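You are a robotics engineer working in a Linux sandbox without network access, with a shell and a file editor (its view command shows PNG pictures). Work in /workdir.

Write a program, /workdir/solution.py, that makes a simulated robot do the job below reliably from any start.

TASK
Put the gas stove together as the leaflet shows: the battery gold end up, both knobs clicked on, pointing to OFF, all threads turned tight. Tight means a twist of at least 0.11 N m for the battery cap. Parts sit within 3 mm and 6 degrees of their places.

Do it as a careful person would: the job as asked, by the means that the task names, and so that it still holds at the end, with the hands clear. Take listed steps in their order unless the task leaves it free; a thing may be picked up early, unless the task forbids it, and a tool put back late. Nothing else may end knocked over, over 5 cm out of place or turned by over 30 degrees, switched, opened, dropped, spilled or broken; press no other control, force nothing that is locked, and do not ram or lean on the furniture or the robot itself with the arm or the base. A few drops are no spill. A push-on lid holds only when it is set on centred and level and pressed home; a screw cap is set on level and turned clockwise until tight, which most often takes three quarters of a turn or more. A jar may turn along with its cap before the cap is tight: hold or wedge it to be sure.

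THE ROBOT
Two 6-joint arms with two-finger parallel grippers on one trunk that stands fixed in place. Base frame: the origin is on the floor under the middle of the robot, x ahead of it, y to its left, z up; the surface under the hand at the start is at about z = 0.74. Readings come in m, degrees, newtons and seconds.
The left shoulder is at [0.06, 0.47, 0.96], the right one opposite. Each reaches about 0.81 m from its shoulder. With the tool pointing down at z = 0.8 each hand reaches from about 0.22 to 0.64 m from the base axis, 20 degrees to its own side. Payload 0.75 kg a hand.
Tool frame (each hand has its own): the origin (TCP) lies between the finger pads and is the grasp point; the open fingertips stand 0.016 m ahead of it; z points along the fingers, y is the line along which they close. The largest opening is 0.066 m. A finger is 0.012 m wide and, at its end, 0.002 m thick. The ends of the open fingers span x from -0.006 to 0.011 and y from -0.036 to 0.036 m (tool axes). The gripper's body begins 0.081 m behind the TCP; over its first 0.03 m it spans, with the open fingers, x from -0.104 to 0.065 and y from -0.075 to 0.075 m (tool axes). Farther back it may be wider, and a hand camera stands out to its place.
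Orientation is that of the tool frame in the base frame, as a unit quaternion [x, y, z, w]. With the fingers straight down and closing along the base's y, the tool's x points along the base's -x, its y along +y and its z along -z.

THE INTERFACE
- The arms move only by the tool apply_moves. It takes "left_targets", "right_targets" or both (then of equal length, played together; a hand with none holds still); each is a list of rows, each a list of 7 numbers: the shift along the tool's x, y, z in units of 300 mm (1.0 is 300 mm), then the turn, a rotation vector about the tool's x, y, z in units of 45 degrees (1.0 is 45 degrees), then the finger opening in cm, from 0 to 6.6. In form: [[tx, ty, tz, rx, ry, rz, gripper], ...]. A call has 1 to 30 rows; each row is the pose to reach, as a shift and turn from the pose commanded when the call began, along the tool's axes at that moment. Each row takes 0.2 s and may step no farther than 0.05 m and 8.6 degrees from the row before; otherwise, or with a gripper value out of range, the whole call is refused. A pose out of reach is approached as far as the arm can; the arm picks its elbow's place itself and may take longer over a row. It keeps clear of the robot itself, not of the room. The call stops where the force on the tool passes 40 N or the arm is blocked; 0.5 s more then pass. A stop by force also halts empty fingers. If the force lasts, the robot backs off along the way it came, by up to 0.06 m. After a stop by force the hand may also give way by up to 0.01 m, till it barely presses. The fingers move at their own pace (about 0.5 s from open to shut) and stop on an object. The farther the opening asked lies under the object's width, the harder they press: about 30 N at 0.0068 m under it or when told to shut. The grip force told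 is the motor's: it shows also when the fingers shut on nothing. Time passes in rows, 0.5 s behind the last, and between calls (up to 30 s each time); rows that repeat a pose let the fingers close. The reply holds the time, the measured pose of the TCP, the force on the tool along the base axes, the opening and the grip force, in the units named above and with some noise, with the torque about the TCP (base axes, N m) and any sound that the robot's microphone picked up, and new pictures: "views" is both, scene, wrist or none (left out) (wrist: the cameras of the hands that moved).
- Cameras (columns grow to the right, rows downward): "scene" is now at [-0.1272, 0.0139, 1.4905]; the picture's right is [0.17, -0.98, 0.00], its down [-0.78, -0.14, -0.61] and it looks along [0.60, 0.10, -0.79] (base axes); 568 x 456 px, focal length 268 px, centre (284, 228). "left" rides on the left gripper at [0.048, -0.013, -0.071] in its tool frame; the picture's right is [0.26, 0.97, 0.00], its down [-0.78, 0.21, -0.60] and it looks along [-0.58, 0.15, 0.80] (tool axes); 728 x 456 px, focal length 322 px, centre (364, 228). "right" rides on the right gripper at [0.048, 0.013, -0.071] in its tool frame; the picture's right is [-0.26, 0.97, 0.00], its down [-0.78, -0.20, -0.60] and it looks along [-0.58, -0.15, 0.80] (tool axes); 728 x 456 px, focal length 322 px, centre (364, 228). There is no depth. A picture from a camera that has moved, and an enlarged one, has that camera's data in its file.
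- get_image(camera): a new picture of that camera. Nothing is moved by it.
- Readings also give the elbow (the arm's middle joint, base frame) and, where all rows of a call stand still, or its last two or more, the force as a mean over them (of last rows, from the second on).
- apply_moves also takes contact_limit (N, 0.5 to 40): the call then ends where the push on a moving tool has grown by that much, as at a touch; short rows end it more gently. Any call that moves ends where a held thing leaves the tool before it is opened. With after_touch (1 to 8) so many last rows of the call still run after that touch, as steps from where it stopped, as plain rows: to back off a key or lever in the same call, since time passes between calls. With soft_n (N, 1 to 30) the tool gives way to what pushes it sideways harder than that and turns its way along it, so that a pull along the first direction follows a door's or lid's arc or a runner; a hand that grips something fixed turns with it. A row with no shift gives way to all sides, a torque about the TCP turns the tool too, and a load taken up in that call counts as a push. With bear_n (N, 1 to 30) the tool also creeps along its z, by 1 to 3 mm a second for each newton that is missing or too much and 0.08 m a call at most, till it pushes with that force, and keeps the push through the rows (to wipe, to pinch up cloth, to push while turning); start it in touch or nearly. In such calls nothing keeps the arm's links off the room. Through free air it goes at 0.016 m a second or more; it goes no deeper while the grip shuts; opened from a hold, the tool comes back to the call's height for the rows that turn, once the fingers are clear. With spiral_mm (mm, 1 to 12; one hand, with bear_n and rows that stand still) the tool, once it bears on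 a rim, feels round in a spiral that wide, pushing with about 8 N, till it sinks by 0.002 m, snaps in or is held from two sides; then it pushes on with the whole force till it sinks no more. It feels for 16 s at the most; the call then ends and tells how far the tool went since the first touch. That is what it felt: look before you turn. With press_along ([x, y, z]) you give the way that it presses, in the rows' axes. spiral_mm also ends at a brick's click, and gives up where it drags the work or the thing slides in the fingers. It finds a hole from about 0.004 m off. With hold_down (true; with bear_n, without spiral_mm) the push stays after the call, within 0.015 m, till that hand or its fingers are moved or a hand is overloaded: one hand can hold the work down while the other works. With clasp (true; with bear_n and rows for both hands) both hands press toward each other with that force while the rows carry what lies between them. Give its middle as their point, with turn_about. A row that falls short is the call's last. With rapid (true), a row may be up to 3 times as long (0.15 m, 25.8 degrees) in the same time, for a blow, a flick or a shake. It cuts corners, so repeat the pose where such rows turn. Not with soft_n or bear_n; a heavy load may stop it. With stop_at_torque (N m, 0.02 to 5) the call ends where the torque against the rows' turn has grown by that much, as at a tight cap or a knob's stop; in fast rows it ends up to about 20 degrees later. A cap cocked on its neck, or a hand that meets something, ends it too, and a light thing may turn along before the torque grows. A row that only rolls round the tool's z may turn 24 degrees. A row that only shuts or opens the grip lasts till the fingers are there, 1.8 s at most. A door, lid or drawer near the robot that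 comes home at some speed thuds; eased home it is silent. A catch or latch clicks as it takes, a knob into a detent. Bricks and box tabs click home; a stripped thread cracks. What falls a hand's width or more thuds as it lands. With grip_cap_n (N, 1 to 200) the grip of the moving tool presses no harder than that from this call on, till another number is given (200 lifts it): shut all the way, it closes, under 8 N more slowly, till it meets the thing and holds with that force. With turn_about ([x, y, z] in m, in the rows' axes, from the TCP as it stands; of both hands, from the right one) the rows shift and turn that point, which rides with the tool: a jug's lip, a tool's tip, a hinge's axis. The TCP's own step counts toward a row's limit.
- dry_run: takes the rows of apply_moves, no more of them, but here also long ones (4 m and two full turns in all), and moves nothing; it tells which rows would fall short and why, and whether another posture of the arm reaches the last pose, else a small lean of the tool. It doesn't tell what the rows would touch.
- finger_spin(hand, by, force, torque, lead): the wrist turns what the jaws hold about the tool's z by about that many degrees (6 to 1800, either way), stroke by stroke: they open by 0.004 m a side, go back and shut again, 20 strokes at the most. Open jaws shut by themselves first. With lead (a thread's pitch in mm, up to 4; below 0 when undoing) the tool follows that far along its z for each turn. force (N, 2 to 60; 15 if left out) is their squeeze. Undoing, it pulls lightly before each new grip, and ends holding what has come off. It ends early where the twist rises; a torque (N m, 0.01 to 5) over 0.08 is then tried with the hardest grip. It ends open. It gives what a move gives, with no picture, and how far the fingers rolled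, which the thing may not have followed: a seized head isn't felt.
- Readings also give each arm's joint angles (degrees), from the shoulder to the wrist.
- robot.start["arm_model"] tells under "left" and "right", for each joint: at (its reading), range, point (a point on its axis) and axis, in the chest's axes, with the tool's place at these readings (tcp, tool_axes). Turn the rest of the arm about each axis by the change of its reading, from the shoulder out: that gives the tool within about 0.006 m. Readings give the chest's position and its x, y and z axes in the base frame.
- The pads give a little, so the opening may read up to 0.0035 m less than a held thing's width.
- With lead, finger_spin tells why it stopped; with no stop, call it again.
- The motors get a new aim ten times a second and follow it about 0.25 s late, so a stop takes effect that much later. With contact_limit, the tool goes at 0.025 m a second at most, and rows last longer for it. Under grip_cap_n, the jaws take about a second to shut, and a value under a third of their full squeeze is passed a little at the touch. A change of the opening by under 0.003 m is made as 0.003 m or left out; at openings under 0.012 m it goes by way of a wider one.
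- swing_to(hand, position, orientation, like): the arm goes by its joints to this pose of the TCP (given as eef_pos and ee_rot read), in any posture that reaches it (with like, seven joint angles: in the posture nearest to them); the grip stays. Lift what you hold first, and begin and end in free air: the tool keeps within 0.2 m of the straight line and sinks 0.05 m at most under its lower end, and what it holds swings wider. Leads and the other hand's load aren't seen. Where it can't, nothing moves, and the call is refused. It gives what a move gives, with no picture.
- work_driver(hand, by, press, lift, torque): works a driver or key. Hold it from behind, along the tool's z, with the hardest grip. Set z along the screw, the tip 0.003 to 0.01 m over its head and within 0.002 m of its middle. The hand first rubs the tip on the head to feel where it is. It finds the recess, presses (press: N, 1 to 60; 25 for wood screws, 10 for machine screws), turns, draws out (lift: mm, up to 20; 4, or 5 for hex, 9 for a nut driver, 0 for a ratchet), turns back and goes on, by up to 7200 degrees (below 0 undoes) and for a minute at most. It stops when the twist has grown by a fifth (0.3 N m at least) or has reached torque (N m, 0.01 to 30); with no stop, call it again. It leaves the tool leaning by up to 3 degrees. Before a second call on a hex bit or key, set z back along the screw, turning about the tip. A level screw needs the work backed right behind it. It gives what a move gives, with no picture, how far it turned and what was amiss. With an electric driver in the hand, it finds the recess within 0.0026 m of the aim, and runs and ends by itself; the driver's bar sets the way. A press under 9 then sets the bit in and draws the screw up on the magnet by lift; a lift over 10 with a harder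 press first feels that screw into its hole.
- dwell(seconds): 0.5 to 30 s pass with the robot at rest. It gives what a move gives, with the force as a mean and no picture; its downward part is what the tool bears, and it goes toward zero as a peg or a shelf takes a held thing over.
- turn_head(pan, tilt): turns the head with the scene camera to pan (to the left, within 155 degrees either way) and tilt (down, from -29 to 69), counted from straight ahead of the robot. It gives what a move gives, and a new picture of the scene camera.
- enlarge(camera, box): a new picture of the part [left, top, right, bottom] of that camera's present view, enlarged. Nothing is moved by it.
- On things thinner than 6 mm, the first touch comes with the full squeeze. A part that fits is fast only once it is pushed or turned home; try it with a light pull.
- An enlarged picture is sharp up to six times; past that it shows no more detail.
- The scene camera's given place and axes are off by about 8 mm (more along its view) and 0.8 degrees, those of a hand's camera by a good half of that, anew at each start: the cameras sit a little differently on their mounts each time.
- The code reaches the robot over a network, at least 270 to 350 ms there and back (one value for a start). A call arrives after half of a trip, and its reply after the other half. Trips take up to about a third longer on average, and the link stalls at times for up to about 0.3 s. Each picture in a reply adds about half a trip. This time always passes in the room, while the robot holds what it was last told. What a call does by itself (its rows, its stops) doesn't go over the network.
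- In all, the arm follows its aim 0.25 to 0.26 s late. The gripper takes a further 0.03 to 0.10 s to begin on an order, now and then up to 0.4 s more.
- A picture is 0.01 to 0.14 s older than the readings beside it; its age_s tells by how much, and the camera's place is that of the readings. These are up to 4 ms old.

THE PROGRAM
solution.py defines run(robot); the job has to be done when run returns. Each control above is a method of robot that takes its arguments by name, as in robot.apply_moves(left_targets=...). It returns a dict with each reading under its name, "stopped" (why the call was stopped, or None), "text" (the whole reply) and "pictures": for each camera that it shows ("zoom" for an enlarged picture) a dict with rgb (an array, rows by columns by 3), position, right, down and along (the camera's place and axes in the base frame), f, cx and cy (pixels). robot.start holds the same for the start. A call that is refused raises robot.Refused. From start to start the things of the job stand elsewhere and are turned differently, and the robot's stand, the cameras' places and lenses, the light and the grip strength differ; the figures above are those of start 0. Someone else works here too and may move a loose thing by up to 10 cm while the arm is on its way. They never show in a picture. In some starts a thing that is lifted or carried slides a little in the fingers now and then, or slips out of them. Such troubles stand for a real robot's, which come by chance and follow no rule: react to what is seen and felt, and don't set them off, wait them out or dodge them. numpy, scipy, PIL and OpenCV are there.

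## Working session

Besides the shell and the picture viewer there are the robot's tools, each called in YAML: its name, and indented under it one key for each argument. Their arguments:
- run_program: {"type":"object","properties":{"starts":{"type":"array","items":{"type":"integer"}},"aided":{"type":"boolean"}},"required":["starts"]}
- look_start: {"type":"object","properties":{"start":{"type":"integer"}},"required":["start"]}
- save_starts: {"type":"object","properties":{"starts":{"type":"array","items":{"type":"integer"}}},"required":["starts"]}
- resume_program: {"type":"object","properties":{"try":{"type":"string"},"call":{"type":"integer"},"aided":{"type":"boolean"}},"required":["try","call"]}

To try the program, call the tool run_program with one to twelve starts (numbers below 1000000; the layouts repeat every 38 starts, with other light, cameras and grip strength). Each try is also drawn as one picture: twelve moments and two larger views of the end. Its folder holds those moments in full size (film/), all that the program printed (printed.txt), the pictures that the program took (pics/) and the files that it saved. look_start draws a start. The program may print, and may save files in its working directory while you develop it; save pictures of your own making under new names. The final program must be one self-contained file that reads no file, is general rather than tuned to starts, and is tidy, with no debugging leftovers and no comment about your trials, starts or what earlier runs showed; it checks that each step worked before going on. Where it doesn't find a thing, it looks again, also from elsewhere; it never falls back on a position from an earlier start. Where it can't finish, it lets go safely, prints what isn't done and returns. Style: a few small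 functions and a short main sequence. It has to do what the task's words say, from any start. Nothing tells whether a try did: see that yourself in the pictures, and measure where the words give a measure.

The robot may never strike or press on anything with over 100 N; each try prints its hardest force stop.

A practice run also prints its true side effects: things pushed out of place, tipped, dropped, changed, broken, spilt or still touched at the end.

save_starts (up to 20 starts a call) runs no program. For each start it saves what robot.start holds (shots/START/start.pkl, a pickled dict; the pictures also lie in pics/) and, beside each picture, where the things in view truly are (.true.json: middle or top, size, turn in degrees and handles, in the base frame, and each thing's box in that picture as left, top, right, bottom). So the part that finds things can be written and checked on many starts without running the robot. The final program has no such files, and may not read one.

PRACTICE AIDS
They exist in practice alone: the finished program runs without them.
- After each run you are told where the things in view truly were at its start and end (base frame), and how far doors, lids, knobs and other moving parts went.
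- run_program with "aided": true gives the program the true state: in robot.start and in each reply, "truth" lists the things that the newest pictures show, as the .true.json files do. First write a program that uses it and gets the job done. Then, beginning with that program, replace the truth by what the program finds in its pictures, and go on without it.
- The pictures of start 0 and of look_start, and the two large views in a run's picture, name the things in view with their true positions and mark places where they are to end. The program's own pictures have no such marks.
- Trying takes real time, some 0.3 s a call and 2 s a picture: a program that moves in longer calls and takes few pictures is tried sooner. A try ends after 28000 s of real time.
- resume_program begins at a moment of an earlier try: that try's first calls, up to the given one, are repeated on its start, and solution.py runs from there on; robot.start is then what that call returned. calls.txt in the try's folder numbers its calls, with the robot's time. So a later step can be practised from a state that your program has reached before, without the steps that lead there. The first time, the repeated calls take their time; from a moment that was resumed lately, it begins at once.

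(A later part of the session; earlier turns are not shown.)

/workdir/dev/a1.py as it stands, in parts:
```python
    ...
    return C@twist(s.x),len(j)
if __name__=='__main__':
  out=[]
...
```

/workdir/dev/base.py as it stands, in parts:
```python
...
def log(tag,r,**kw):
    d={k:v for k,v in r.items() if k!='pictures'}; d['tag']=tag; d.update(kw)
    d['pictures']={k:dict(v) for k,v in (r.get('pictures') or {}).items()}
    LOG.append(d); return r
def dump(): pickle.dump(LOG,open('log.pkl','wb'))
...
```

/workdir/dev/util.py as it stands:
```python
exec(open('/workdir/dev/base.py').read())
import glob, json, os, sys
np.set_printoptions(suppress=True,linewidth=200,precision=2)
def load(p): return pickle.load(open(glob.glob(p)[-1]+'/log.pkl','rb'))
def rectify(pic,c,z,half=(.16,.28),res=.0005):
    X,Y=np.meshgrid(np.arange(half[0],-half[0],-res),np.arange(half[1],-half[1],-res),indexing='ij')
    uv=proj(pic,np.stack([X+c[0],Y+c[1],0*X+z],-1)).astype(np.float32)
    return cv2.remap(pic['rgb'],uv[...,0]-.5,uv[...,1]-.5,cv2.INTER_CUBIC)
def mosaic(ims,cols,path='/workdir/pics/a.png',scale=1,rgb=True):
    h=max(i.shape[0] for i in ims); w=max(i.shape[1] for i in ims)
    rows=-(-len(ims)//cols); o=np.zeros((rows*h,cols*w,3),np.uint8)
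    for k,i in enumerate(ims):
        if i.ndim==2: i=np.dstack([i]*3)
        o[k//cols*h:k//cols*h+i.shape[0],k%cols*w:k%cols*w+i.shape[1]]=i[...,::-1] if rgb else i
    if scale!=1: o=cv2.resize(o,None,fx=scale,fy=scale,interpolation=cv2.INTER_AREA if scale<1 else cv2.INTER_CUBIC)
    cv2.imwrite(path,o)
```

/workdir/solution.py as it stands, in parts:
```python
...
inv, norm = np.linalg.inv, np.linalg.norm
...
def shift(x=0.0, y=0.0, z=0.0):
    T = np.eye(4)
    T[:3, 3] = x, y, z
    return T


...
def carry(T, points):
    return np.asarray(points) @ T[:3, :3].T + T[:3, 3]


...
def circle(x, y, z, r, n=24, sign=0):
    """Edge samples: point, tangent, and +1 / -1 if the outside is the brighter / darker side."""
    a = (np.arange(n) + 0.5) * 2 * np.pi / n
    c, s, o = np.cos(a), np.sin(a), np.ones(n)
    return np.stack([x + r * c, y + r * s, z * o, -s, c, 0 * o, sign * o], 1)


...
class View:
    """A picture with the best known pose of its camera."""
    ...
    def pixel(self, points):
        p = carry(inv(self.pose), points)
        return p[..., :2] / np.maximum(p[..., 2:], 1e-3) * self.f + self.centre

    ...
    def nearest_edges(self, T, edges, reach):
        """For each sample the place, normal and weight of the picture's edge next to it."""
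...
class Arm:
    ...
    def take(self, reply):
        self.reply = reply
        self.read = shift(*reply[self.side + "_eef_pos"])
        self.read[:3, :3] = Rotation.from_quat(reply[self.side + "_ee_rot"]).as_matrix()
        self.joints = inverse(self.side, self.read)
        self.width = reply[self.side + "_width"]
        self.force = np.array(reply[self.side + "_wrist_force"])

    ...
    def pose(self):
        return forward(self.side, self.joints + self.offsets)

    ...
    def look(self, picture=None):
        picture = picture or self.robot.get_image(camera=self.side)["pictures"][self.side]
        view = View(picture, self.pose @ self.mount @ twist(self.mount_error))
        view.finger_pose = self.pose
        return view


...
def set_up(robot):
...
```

run_program:
  starts: [4]
  aided: true

```text
start 4: the program ran to its end; ended at 290 s after 163 calls; force stops 2, the hardest at 47 N; side effects: none; picture: runs/006_start4/film.png
truly, at the start (base frame, m): drip ring middle [0.445, -0.328, 0.748], turned -101.0 degrees; large burner base middle [0.428, -0.5, 0.752], turned -99.0 degrees; large flame ring middle [0.287, -0.32, 0.749], turned 120.0 degrees; large burner cap middle [0.328, -0.087, 0.748], turned 60.0 degrees; pan support middle [0.656, -0.378, 0.772], turned 5.0 degrees; drip ring middle [0.473, 0.444, 0.748], turned -123.0 degrees; small burner base middle [0.324, 0.378, 0.752], turned 12.0 degrees; small flame ring middle [0.297, 0.487, 0.749], turned 7.0 degrees; small burner cap middle [0.328, 0.194, 0.748], turned 15.0 degrees; pan support middle [0.71, 0.41, 0.772], turned 96.0 degrees; igniter battery middle [0.276, 0.144, 0.765], turned 104.0 degrees; stove knob middle [0.301, 0.001, 0.754],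 turned 123.0 degrees; stove knob middle [0.328, 0.098, 0.754], turned -100.0 degrees; battery cap middle [0.29, -0.188, 0.752], turned 23.0 degrees; gas stove middle [0.515, 0.039, 0.785], turned -90.0 degrees
truly, at the end (base frame, m): drip ring middle [0.445, -0.328, 0.748], turned -101.0 degrees; large burner base middle [0.428, -0.5, 0.752], turned -99.0 degrees; large flame ring middle [0.287, -0.32, 0.749], turned 120.0 degrees; large burner cap middle [0.328, -0.087, 0.748], turned 60.0 degrees; pan support middle [0.656, -0.378, 0.772], turned 5.0 degrees; drip ring middle [0.473, 0.444, 0.748], turned -123.0 degrees; small burner base middle [0.324, 0.378, 0.752], turned 12.0 degrees; small flame ring middle [0.297, 0.487, 0.749], turned 7.0 degrees; small burner cap middle [0.328, 0.194, 0.748], turned 15.0 degrees; pan support middle [0.71, 0.41, 0.772], turned 96.0 degrees; igniter battery middle [0.276, 0.144, 0.765], turned 104.0 degrees; stove knob middle [0.301, 0.001, 0.754], turned 123.0 degrees; stove knob middle [0.328, 0.098, 0.754], turned -100.0 degrees; battery cap middle [0.29, -0.188, 0.752], turned 23.0 degrees
.07 -0.16]
[51]    settle [0.12 0.4  0.91] [ 0.08 -0.18  0.09 -0.06 -0.05  0.08]
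[52] move [-0.4   0.69 -2.87]
[53]    settle [-1.32  1.11 -4.49] [ 0.07  0.35  0.4  -0.16 -0.29  0.17]
[54]    settle [-0.41  0.98 -1.87] [ 0.03  0.09  0.25  0.08 -0.18  0.17]
[55]    settle [0.9  0.07 0.44] [ 0.03  0.1  -0.26  0.13  0.2  -0.38]
[56]    settle [ 0.48 -0.52  0.32] [ 0.03  0.08 -0.19 -0.11  0.09 -0.27]
[57] move [-0.93  0.79 -2.52]
[58]    settle [ 0.51 -1.13 -1.14] [ 0.04  0.23 -0.12 -0.38 -0.24  0.06]
[59]    settle [-0.05 -0.22 -1.53] [-0.01  0.22 -0.14 -0.04  0.11 -0.07]
[60]    settle [-1.26  1.36 -3.7 ] [-0.03  0.05  0.58  0.22 -0.36 -0.11]
[61]    settle [-2.55  0.52 -3.16] [-0.01  0.04  0.43 -0.45  0.04  0.49]
[62] move [-2.45  1.54 -4.71]
[63]    settle [-1.99  2.66 -4.88] [-0.02  0.19  0.44  0.39  0.22 -0.17]
[64]    settle [-0.66 -0.08 -2.9 ] [-0.04  0.18  0.25 -0.04 -0.35 -0.11]
[65]    settle [ 0.36 -0.39 -1.29] [-0.04  0.21 -0.11  0.15 -0.08 -0.13]
[66]    settle [ 0.17 -0.07 -1.2 ] [-0.01  0.19 -0.12  0.08  0.06 -0.06]
[68] shot [0.54 0.18 0.82] 0
[70] shot [0.54 0.18 0.82] 30
[72] shot [0.42 0.11 0.81] 0
[74] shot [0.42 0.11 0.81] 30
[76] shot [0.58 0.05 0.81] 0
[78] shot [0.58 0.05 0.81] 30
[81] fingers 0.066
[84] fingers 0.04
[86] fingers 0.02
[88] fingers 0.0
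[94] part drip ring [ 445. -328.  748.]
[96] part drip ring [ 445. -328.  748.]
[99] part large burner base [ 428. -500.  752.]
[101] part large burner base [ 428. -500.  752.]
[104] part large flame ring [ 287. -320.  749.]
[106] part large flame ring [ 287. -320.  749.]
[109] part large burner cap [328. -87. 748.]
[111] part large burner cap [328. -87. 748.]
[114] part pan support [ 656. -378.  772.]
[116] part pan support [ 656. -378.  772.]
[119] part drip ring [473. 444. 748.]
[121] part drip ring [473. 444. 748.]
[124] part small burner base [324. 378. 752.]
[126] part small burner base [324. 378. 752.]
[129] part small flame ring [297. 487. 749.]
[131] part small flame ring [297. 487. 749.]
[134] part small burner cap [328. 194. 748.]
[136] part small burner cap [328. 194. 748.]
[139] part pan support [710. 410. 772.]
[141] part pan support [710. 410. 772.]
[144] part igniter battery [276. 144. 765.]
[146] part igniter battery [276. 144. 765.]
[150] part stove knob [301.   1. 754.]
[152] part stove knob [301.   1. 754.]
[155] part stove knob [328.  98. 754.]
[157] part stove knob [328.  98. 754.]
[160] part battery cap [ 290. -188.  752.]
[162] part battery cap [ 290. -188.  752.]
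```

```bash
cd /workdir; head -14 runs/006_start4/printed.txt; cat >> dev/util.py <<'EOF'
import zlib
def loadrun(p):
    d=sorted(glob.glob(p if '/' in p else '/workdir/runs/'+p))[-1]
    L=pickle.load(open(d+'/log.pkl','rb')); idx={}
    cache=d+'/crc.pkl'
    if os.path.exists(cache): idx=pickle.load(open(cache,'rb'))
    else:
        for f in glob.glob(d+'/pics/*.png'):
            idx[zlib.crc32(np.ascontiguousarray(cv2.imread(f)[...,::-1]).tobytes())]=f
        try: pickle.dump(idx,open(cache,'wb'))
        except OSError: pass
    for n,kw,r in L:
        for p in r['pictures'].values(): p['file']=idx.get(p['crc'])
    return L
def getpic(L,i,key=None):
    ps=L[i][2]['pictures']; p=dict(ps[key] if key else list(ps.values())[0])
    p['rgb']=np.ascontiguousarray(cv2.imread(p['file'])[...,::-1]); return p
EOF
python3 -c "
exec(open('dev/util.py').read())
L=loadrun('006_start4')
print(sum(p['file'] is None for l in L for p in l[2]['pictures'].values()),sum(len(l[2]['pictures']) for l in L))
for i,l in enumerate(L):
    if l[2].get('stopped'): print(i,l[2]['stopped'],l[2]['left_eef_pos'],l[2]['right_eef_pos'])
print([ (i,l[0],l[1].get('camera')) for i,l in enumerate(L[:12])], L[3][2].keys())
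mosaic([getpic(L,i)['rgb'] for i in (68,70,72,74,76,78,82,89,91)],3,scale=.9)
"
```

```text
[38] stove [514.6   48.95 809.93] 0.01272627317627613 [0.515, 0.039, 0.785]
[38] left 6 [-0.74  0.02  0.16  1.72 -0.51  0.26] [-2.21  2.13  7.93] [0.17 0.05 0.05]
[38] right 5 [ 0.96 -0.04  0.28 -2.79 -0.43  1.84] [ 0.47 -1.56  9.93] [0.23 0.11 0.11]
[39] move [-1.26  0.43 -1.46]
[40]    settle [-0.79 -0.08 -2.98] [-0.02  0.5   0.08 -0.05 -0.09 -0.  ]
[41]    settle [ 0.13 -0.27 -0.08] [-0.04  0.27 -0.3  -0.01  0.41 -0.06]
[41]    settle [ 0.13 -0.27 -0.08] [-0.04  0.27 -0.3  -0.01  0.41 -0.06]
[41]    settle [ 0.13 -0.27 -0.08] [-0.04  0.27 -0.3  -0.01  0.41 -0.06]
[42] move [-2.08 -0.87 -3.6 ]
[43]    settle [-0.35 -1.78 -0.19] [-0.22  0.38 -0.56  0.03  0.54 -0.02]
[44]    settle [ 1.33 -0.9  -1.28] [ 0.01  0.38 -0.33  0.02 -0.04  0.12]
[45]    settle [-0.45  0.84 -2.3 ] [ 0.11  0.29  0.02 -0.13  0.13  0.02]
[46]    settle [ 0.26  2.02 -1.97] [ 0.15  0.15  0.18  0.18 -0.03 -0.05]
[47] move [ 1.1  -1.54 -0.97]
0 64
151 stopped in row 10 (left hand): the arm was blocked; the commanded pose is now the measured one [0.4387, 0.7097, 1.0184] [0.2997, -0.4701, 1.16]
153 stopped in row 5 (left hand): the arm was blocked (hand on something outside); the commanded pose is now the measured one [0.3551, 0.699, 1.0457] [0.2998, -0.47, 1.16]
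154 stopped in row 3 (left hand): the force on the tool passed its limit at 47 N (the readings are from after the stop); the commanded pose is now the measured one [0.3667, 0.699, 1.0343] [0.2996, -0.4703, 1.16]
156 stopped in row 6 (left hand): the arm was blocked; the commanded pose is now the measured one [0.2235, 0.6763, 1.0634] [0.2998, -0.4701, 1.16]
158 stopped in row 5 (left hand): the force on the tool passed its limit at 40 N (the readings are from after the stop); the commanded pose is now the measured one [0.1345, 0.6618, 1.1084] [0.2996, -0.4703, 1.16]
[(0, 'start', None), (1, 'apply_moves', None), (2, 'apply_moves', None), (3, 'enlarge', 'scene'), (4, 'enlarge', 'scene'), (5, 'enlarge', 'scene'), (6, 'enlarge', 'scene'), (7, 'enlarge', 'scene'), (8, 'enlarge', 'scene'), (9, 'apply_moves', None), (10, 'get_image', 'left'), (11, 'apply_moves', None)] dict_keys(['stopped', 'text', '3.00 times; it has an f, cx and cy of its own', 'truth', 'pictures'])
```

View /workdir/pics/a.png

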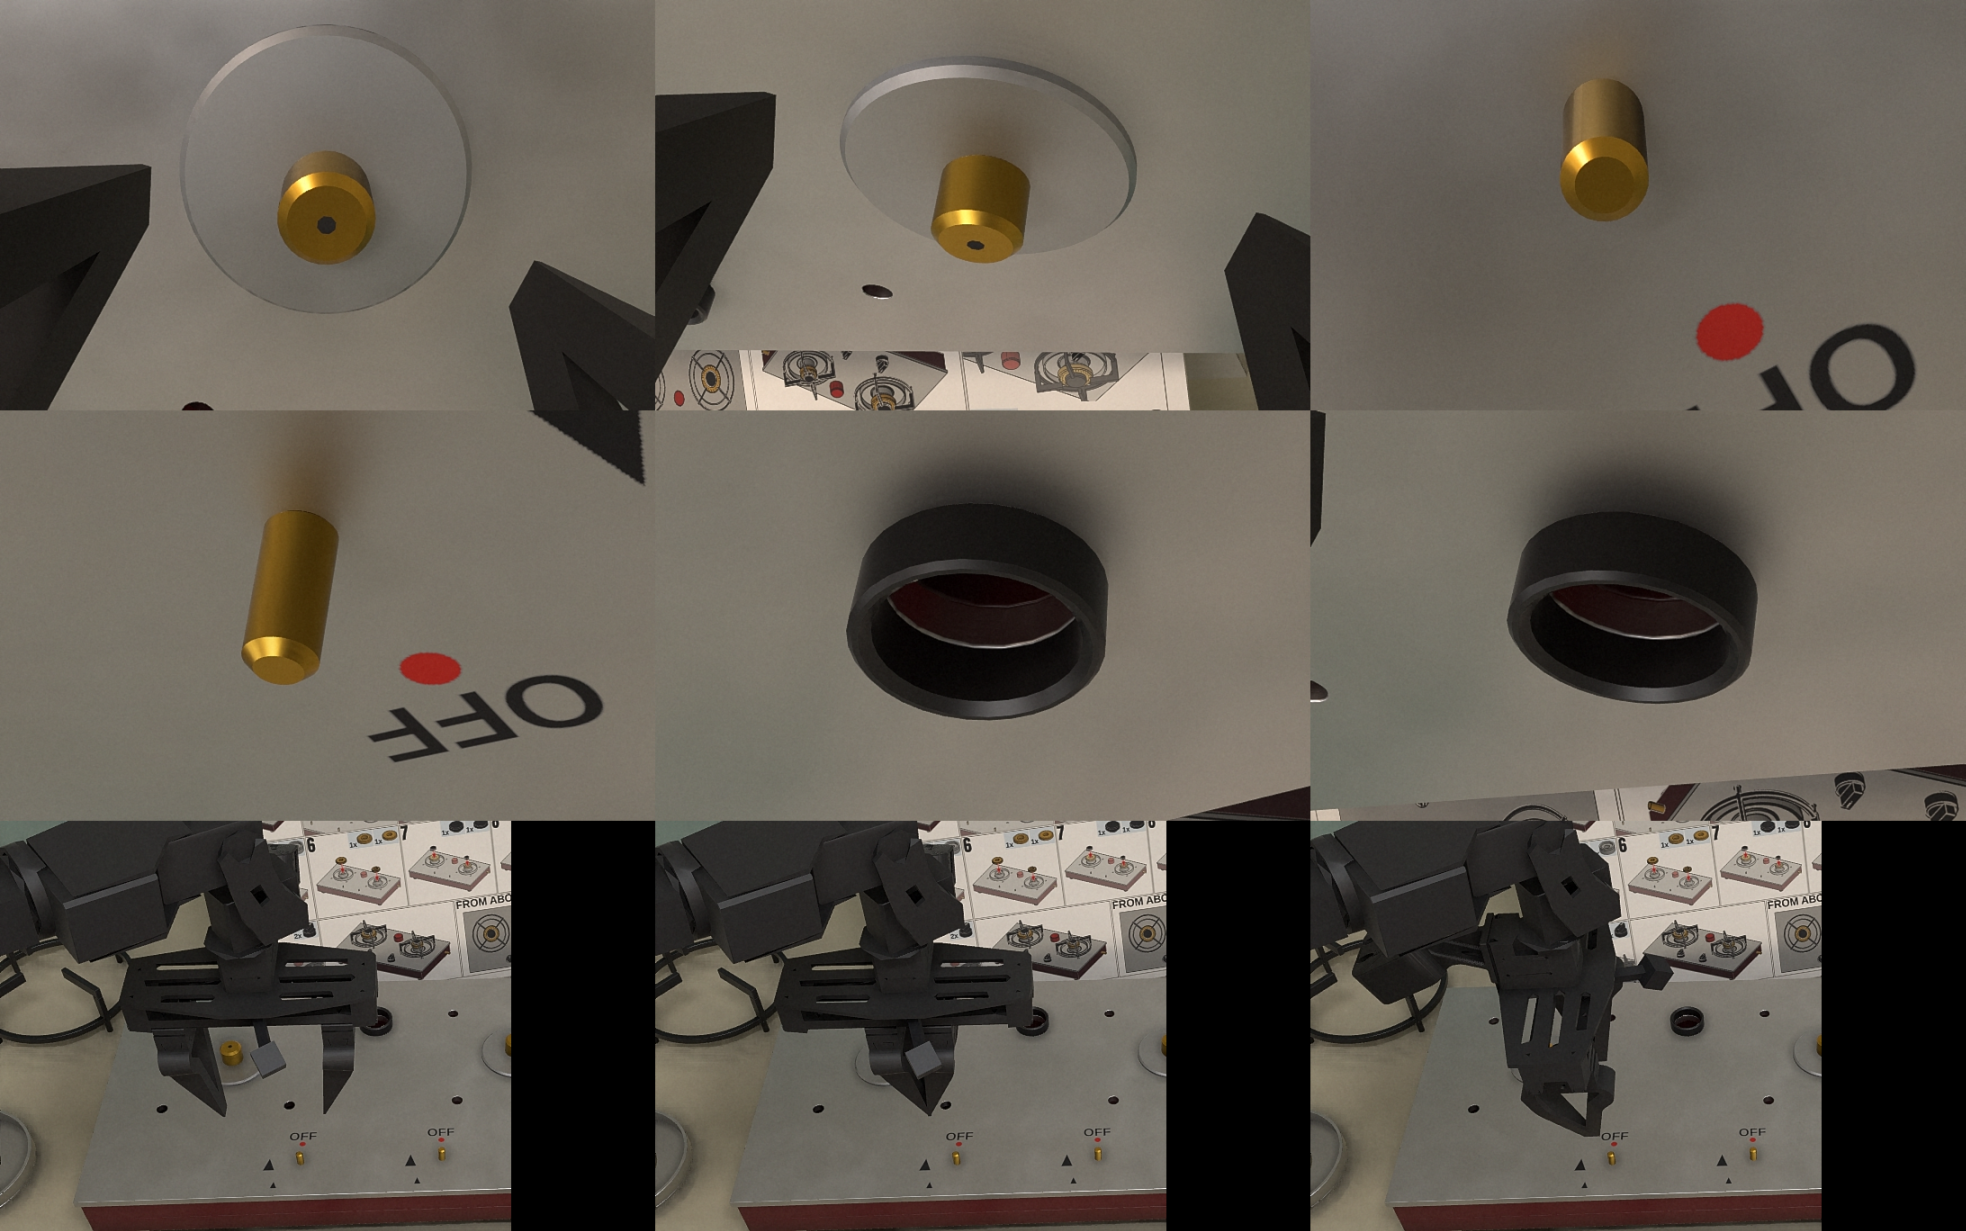

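```bash
cd /workdir; python3 -c "
exec(open('dev/util.py').read())
L=loadrun('006_start4')
for i in list(range(112,118))+list(range(137,152)):
    n,kw,r=L[i]
    if n=='apply_moves':
        h='left' if 'left_targets' in kw else 'right'
        print(i,h,len(kw[h+'_targets']),r[h+'_eef_pos'],r[h+'_joint angles'],[l[:250] for l in r['text'].split('\n') if not l.startswith(('left_','right_','t:','chest','head','left joints','right joints'))])
mosaic([getpic(L,i)['rgb'] for i in (94,96,99,101,104,106,109,111,114,116,124,126)],3,scale=.9)
mosaic([getpic(L,i)['rgb'] for i in (129,131,134,136,144,146,160,162,139)],3,path='pics/b.png',scale=.9)
"
```

```text
112 right 16 [0.303, -0.4673, 1.1519] [-1.8, -18.7, 0.0, 91.6, 3.2, 108.3, -1.7] []
113 right 17 [0.5563, -0.3966, 0.9201] [7.3, 32.4, 0.0, 69.5, 2.8, 79.0, -1.7] []
115 right 9 [0.5258, -0.4029, 0.8729] [7.4, 18.9, 0.0, 103.9, 3.2, 38.2, -2.5] []
117 right 13 [0.3011, -0.4686, 1.1557] [-1.9, -19.6, 0.0, 91.6, 2.8, 108.0, -2.3] []
137 left 14 [0.2998, 0.4715, 1.1793] [-2.4, -17.7, 0.0, 85.2, 2.6, 113.4, -0.4] []
138 left 19 [0.6089, 0.4242, 0.9313] [3.9, 47.1, 0.0, 41.0, 2.4, 94.5, 0.4] []
140 left 10 [0.6099, 0.4231, 0.986] [3.9, 52.7, 0.0, 19.6, 2.8, 110.2, 0.8] ['left hand out of reach, approached as far as the arm can: row 2 (row 2: the arm is stretched; short by 0.01 m and 0.0 degrees)']
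142 left 14 [0.6094, 0.4232, 0.9887] [3.9, 52.8, 0.0, 18.9, 2.9, 110.8, 0.8] ['left hand out of reach, approached as far as the arm can: row 1 (row 1: the arm is stretched; short by 0.038 m and 7.0 degrees)']
143 left 27 [0.6098, 0.4232, 0.9887] [3.9, 53.4, 0.0, 17.8, 2.9, 111.3, 0.8] ['left hand out of reach, approached as far as the arm can: row 1 (row 1: the arm is stretched; short by 0.043 m and 1.0 degrees)']
145 left 29 [0.6029, 0.5251, 1.0131] [-7.2, 52.8, 0.0, 13.9, 4.2, 114.7, 1.9] ['left hand out of reach, approached as far as the arm can: row 3 (row 3: the arm is stretched; short by 0.036 m and 4.0 degrees)']
147 left 23 [0.6012, 0.5252, 1.0113] [-7.2, 51.1, 0.0, 17.6, 4.0, 113.2, 2.0] ['left hand out of reach, approached as far as the arm can: row 1 (row 1: the arm is stretched; short by 0.044 m and 5.0 degrees)']
148 left 30 [0.601, 0.5254, 1.0211] [-7.2, 51.3, 0.0, 15.3, 4.0, 114.3, 2.0] ['left hand out of reach, approached as far as the arm can: row 1 (row 1: the arm is stretched; short by 0.042 m and 1.0 degrees)']
149 left 2 [0.6088, 0.5259, 0.9777] [-7.2, 48.9, 0.0, 28.6, 3.9, 104.3, 2.0] []
151 left 30 [0.4387, 0.7097, 1.0184] [-36.6, 18.0, 0.0, 74.2, 9.8, 88.4, -4.6] ['stops so far: 1', 'stopped in row 10 (left hand): the arm was blocked; the commanded pose is now the measured one']
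```

View /workdir/pics/a.png

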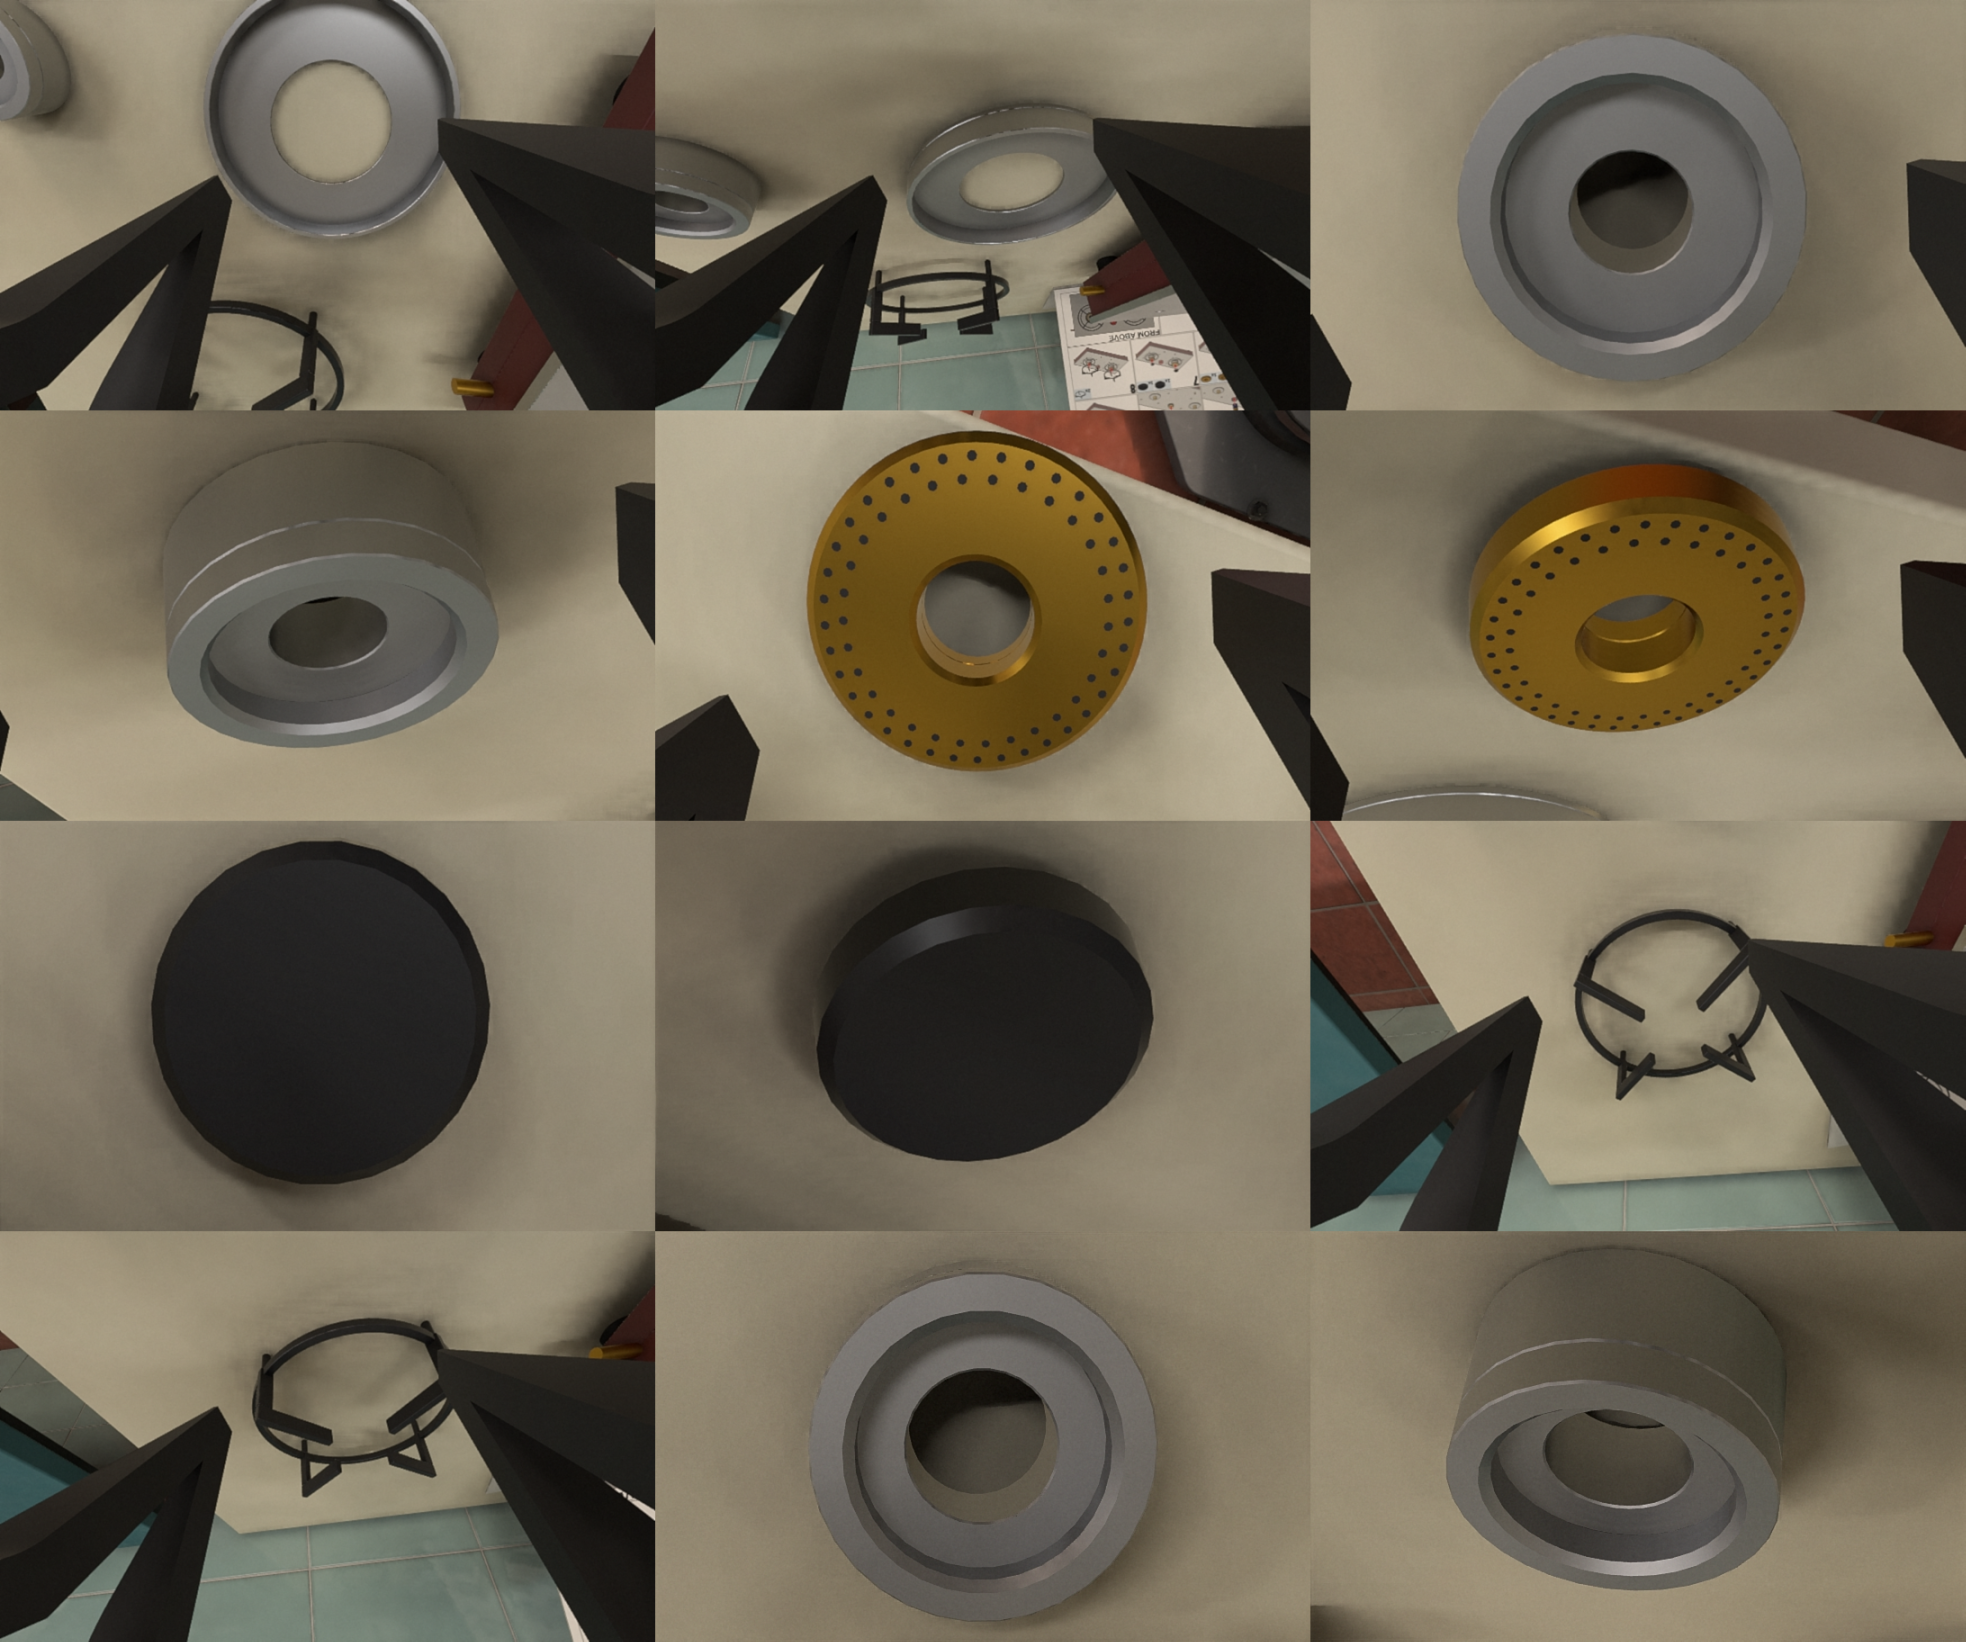

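```bash
cd /workdir; cat > dev/rp.py <<'EOF'
# offline replay helpers
exec(open('/workdir/dev/util.py').read())
class Replay:
    class Refused(Exception): pass
    class End(Exception): pass
    def __init__(s,L): s.L=L; s.i=0; s.start=s._rep(0)
    def _rep(s,i):
        r=dict(s.L[i][2]); r['pictures']={k:getpic(s.L,i,k) for k in r['pictures']}; return r
    def __getattr__(s,name):
        def call(**kw):
            s.i+=1
            if s.i>=len(s.L): raise Replay.End()
            assert s.L[s.i][0]==name,(s.i,s.L[s.i][0],name)
            return s._rep(s.i)
        return call
def run_code(run):
    d=sorted(glob.glob('/workdir/runs/'+run))[-1]
    return open(d+'/solution.py').read().split('# ---- development wrapper')[0]
def last_reading(L,i):
    while 'left_eef_pos' not in L[i][2]: i-=1
    return L[i][2]
def view_at(L,i,arms,scene=None):
    cam=L[i][1].get('camera')
    pic=getpic(L,i)
    if cam=='scene': return View(pic,scene.pose)
    a=arms[cam]; a.take(last_reading(L,i)); return a.look(pic)
def overlay(view,T,E,im=None,col=(0,255,0),scale=1):
    im=cv2.resize(view.rgb,None,fx=scale,fy=scale,interpolation=cv2.INTER_CUBIC) if im is None else im
    for u,v in view.pixel(carry(T,E[:,:3]))*scale:
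        if 1<=u<im.shape[1]-1 and 1<=v<im.shape[0]-1: im[int(v-.5):int(v-.5)+2,int(u-.5):int(u-.5)+2]=col
    return im
def note(*a): pass
EOF
cat > dev/a4.py <<'EOF'
exec(open('/workdir/dev/rp.py').read()); exec(run_code('006_start4'))
L=loadrun('006_start4'); R=Replay(L)
arms,stove,scene=set_up(R)
def multi(idx,c,circles,free_z=True,show=True):
    V=[view_at(L,i,arms) for i in idx]
    circles=np.array(circles,float); n=len(circles)
    x=np.r_[np.zeros(2*len(V)),circles[:,:2].ravel()/1e3]; x0=x.copy()
    def E(x,k):
        rz=x[2*len(V):].reshape(-1,2); out=[]
        T=shift(c[0]+x[2*k],c[1]+x[2*k+1],c[2]); eye=carry(inv(T),V[k].pose[:3,3])
        for (r,z),m in zip(rz,circles[:,2]):
            e=circle(0,0,z,r,48); out.append(e)
        return T,np.vstack(out)
    def vis(k):
        T,e=E(x0,k); eye=carry(inv(T),V[k].pose[:3,3]); m=np.repeat(circles[:,2],48)
        near=((eye[:2]-e[:,:2])*e[:,:2]).sum(1)/norm(e[:,:2],axis=1)/norm(eye-e[:,:3],axis=1)
        return np.where(m==0,True,np.where(m>0,near>.05,near<-.1))
    for w in (20,12,7,4,3,2):
        obs=[]
        for k,v in enumerate(V):
            f,a,wt,_=v.nearest_edges(*E(x,k),w); obs.append((f,a,wt*vis(k)))
        def res(y):
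            r=[]
            for k,(v,(f,a,wt)) in enumerate(zip(V,obs)):
                T,e=E(y,k); r.append(((v.pixel(carry(T,e[:,:3]))-f)*a).sum(1)*wt)
            d=y-x0; pr=np.full(len(y),300.0 if w<10 else 1e5); pr[:2*len(V)]=30; pr[2*len(V)+1]=1e6
            return np.concatenate(r+[d*pr])
        x=least_squares(res,x,loss='cauchy',f_scale=w/5,x_scale=.001).x
    print(idx,'centres',x[:2*len(V)]*1e3,'r,z',(x[2*len(V):].reshape(-1,2)*1e3).round(1).tolist())
    ims=[]
    for k,v in enumerate(V):
        T,e=E(x,k); ims.append(overlay(v,T,e[vis(k)]))
    return ims
if __name__=='__main__':
    ims=[]
    S=lambda p:carry(stove,(*p,0))
    ims+=multi((68,70),S((.025,.135)),[(7.5,20,0),(9.5,18,1),(9.5,4,1),(31.5,4,0),(33,2.5,1),(33,0,1)])
    ims+=multi((72,74),S((-.095,.06)),[(3,0,1),(2,15,0),(3,14,1)])
    ims+=multi((76,78),S((.07,0)),[(16.5,0,1),(16.5,11,1),(15.5,12,1),(14,10.5,-1),(14,0,-1)])
    ims+=multi((99,101),(.428,-.5,.74),[(27.5,24,0),(21.5,24,0),(20,22.5,-1),(20,17,-1),(10.5,17,0),(27.5,0,1),(27.5,17,1)])
    ims+=multi((124,126),(.324,.378,.74),[(22.5,24,0),(17.5,24,0),(16,22.5,-1),(16,17,-1),(10.5,17,0),(22.5,0,1),(22.5,17,1)])
    ims+=multi((104,106),(.287,-.32,.74),[(32,17.5,0),(34,15.5,1),(34,6,1),(13,17.5,0),(11.5,16,-1),(11.5,6,-1)])
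    mosaic(ims,3,scale=.9)
    ims=multi((129,131),(.297,.487,.74),[(24.5,17.5,0),(26.5,15.5,1),(26.5,6,1),(11,17.5,0),(9.5,16,-1),(9.5,6,-1)])
    ims+=multi((109,111),(.328,-.087,.74),[(20,16,0),(22,14,1),(22,7,1)])
    ims+=multi((134,136),(.328,.194,.74),[(15.5,16,0),(17.5,14,1),(17.5,7,1)])
    ims+=multi((94,96,119,121)[:2],(.445,-.328,.74),[(65,16,0),(62,16,0),(34,1,0),(65,0,1)])
    mosaic(ims,3,path='pics/b.png',scale=.9)
EOF
python3 dev/a4.py
```

```text
(68, 70) centres [ 0.11 -0.3   0.12 -0.15] r,z [[8.0, 20.0], [10.0, 18.0], [10.0, 4.3], [31.3, 3.9], [32.9, 2.5], [32.8, 0.2]]
(72, 74) centres [-1.56 -0.09 -4.    1.05] r,z [[2.4, -0.0], [2.1, 15.3], [2.6, 15.7]]
(76, 78) centres [ 0.34 -0.54  0.36 -0.96] r,z [[16.8, 0.0], [16.9, 11.2], [16.9, 11.2], [16.4, 9.5], [13.8, -0.0]]
(99, 101) centres [ 0.05 -1.25 -1.25 -0.15] r,z [[28.6, 24.0], [21.8, 22.6], [21.8, 22.6], [21.8, 17.4], [10.6, 16.9], [28.6, 0.8], [28.7, 17.7]]
(124, 126) centres [ 0.61 -0.38 -0.48 -2.27] r,z [[23.4, 24.0], [17.3, 22.8], [17.3, 22.8], [17.3, 17.6], [10.6, 17.0], [23.4, 0.6], [22.6, 16.6]]
(104, 106) centres [ 0.16 -1.48 -0.76 -1.22] r,z [[34.1, 17.5], [34.1, 17.6], [36.0, 15.4], [12.5, 16.0], [12.6, 15.9], [12.3, 6.2]]
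(129, 131) centres [ 0.3  -0.54 -0.04 -0.16] r,z [[24.5, 17.5], [27.6, 17.1], [27.6, 8.6], [12.4, 17.5], [11.6, 8.8], [12.6, 1.7]]
(109, 111) centres [ 0.22 -1.78 -0.71 -1.11] r,z [[20.6, 16.0], [22.1, 13.3], [22.0, 6.5]]
(134, 136) centres [ 0.41 -0.51 -0.47 -0.61] r,z [[15.5, 16.0], [17.4, 14.0], [16.9, 6.2]]
(94, 96) centres [-0.29 -0.96 -0.4  -0.48] r,z [[62.7, 16.0], [62.7, 15.9], [33.9, 2.9], [69.0, 6.3]]
```

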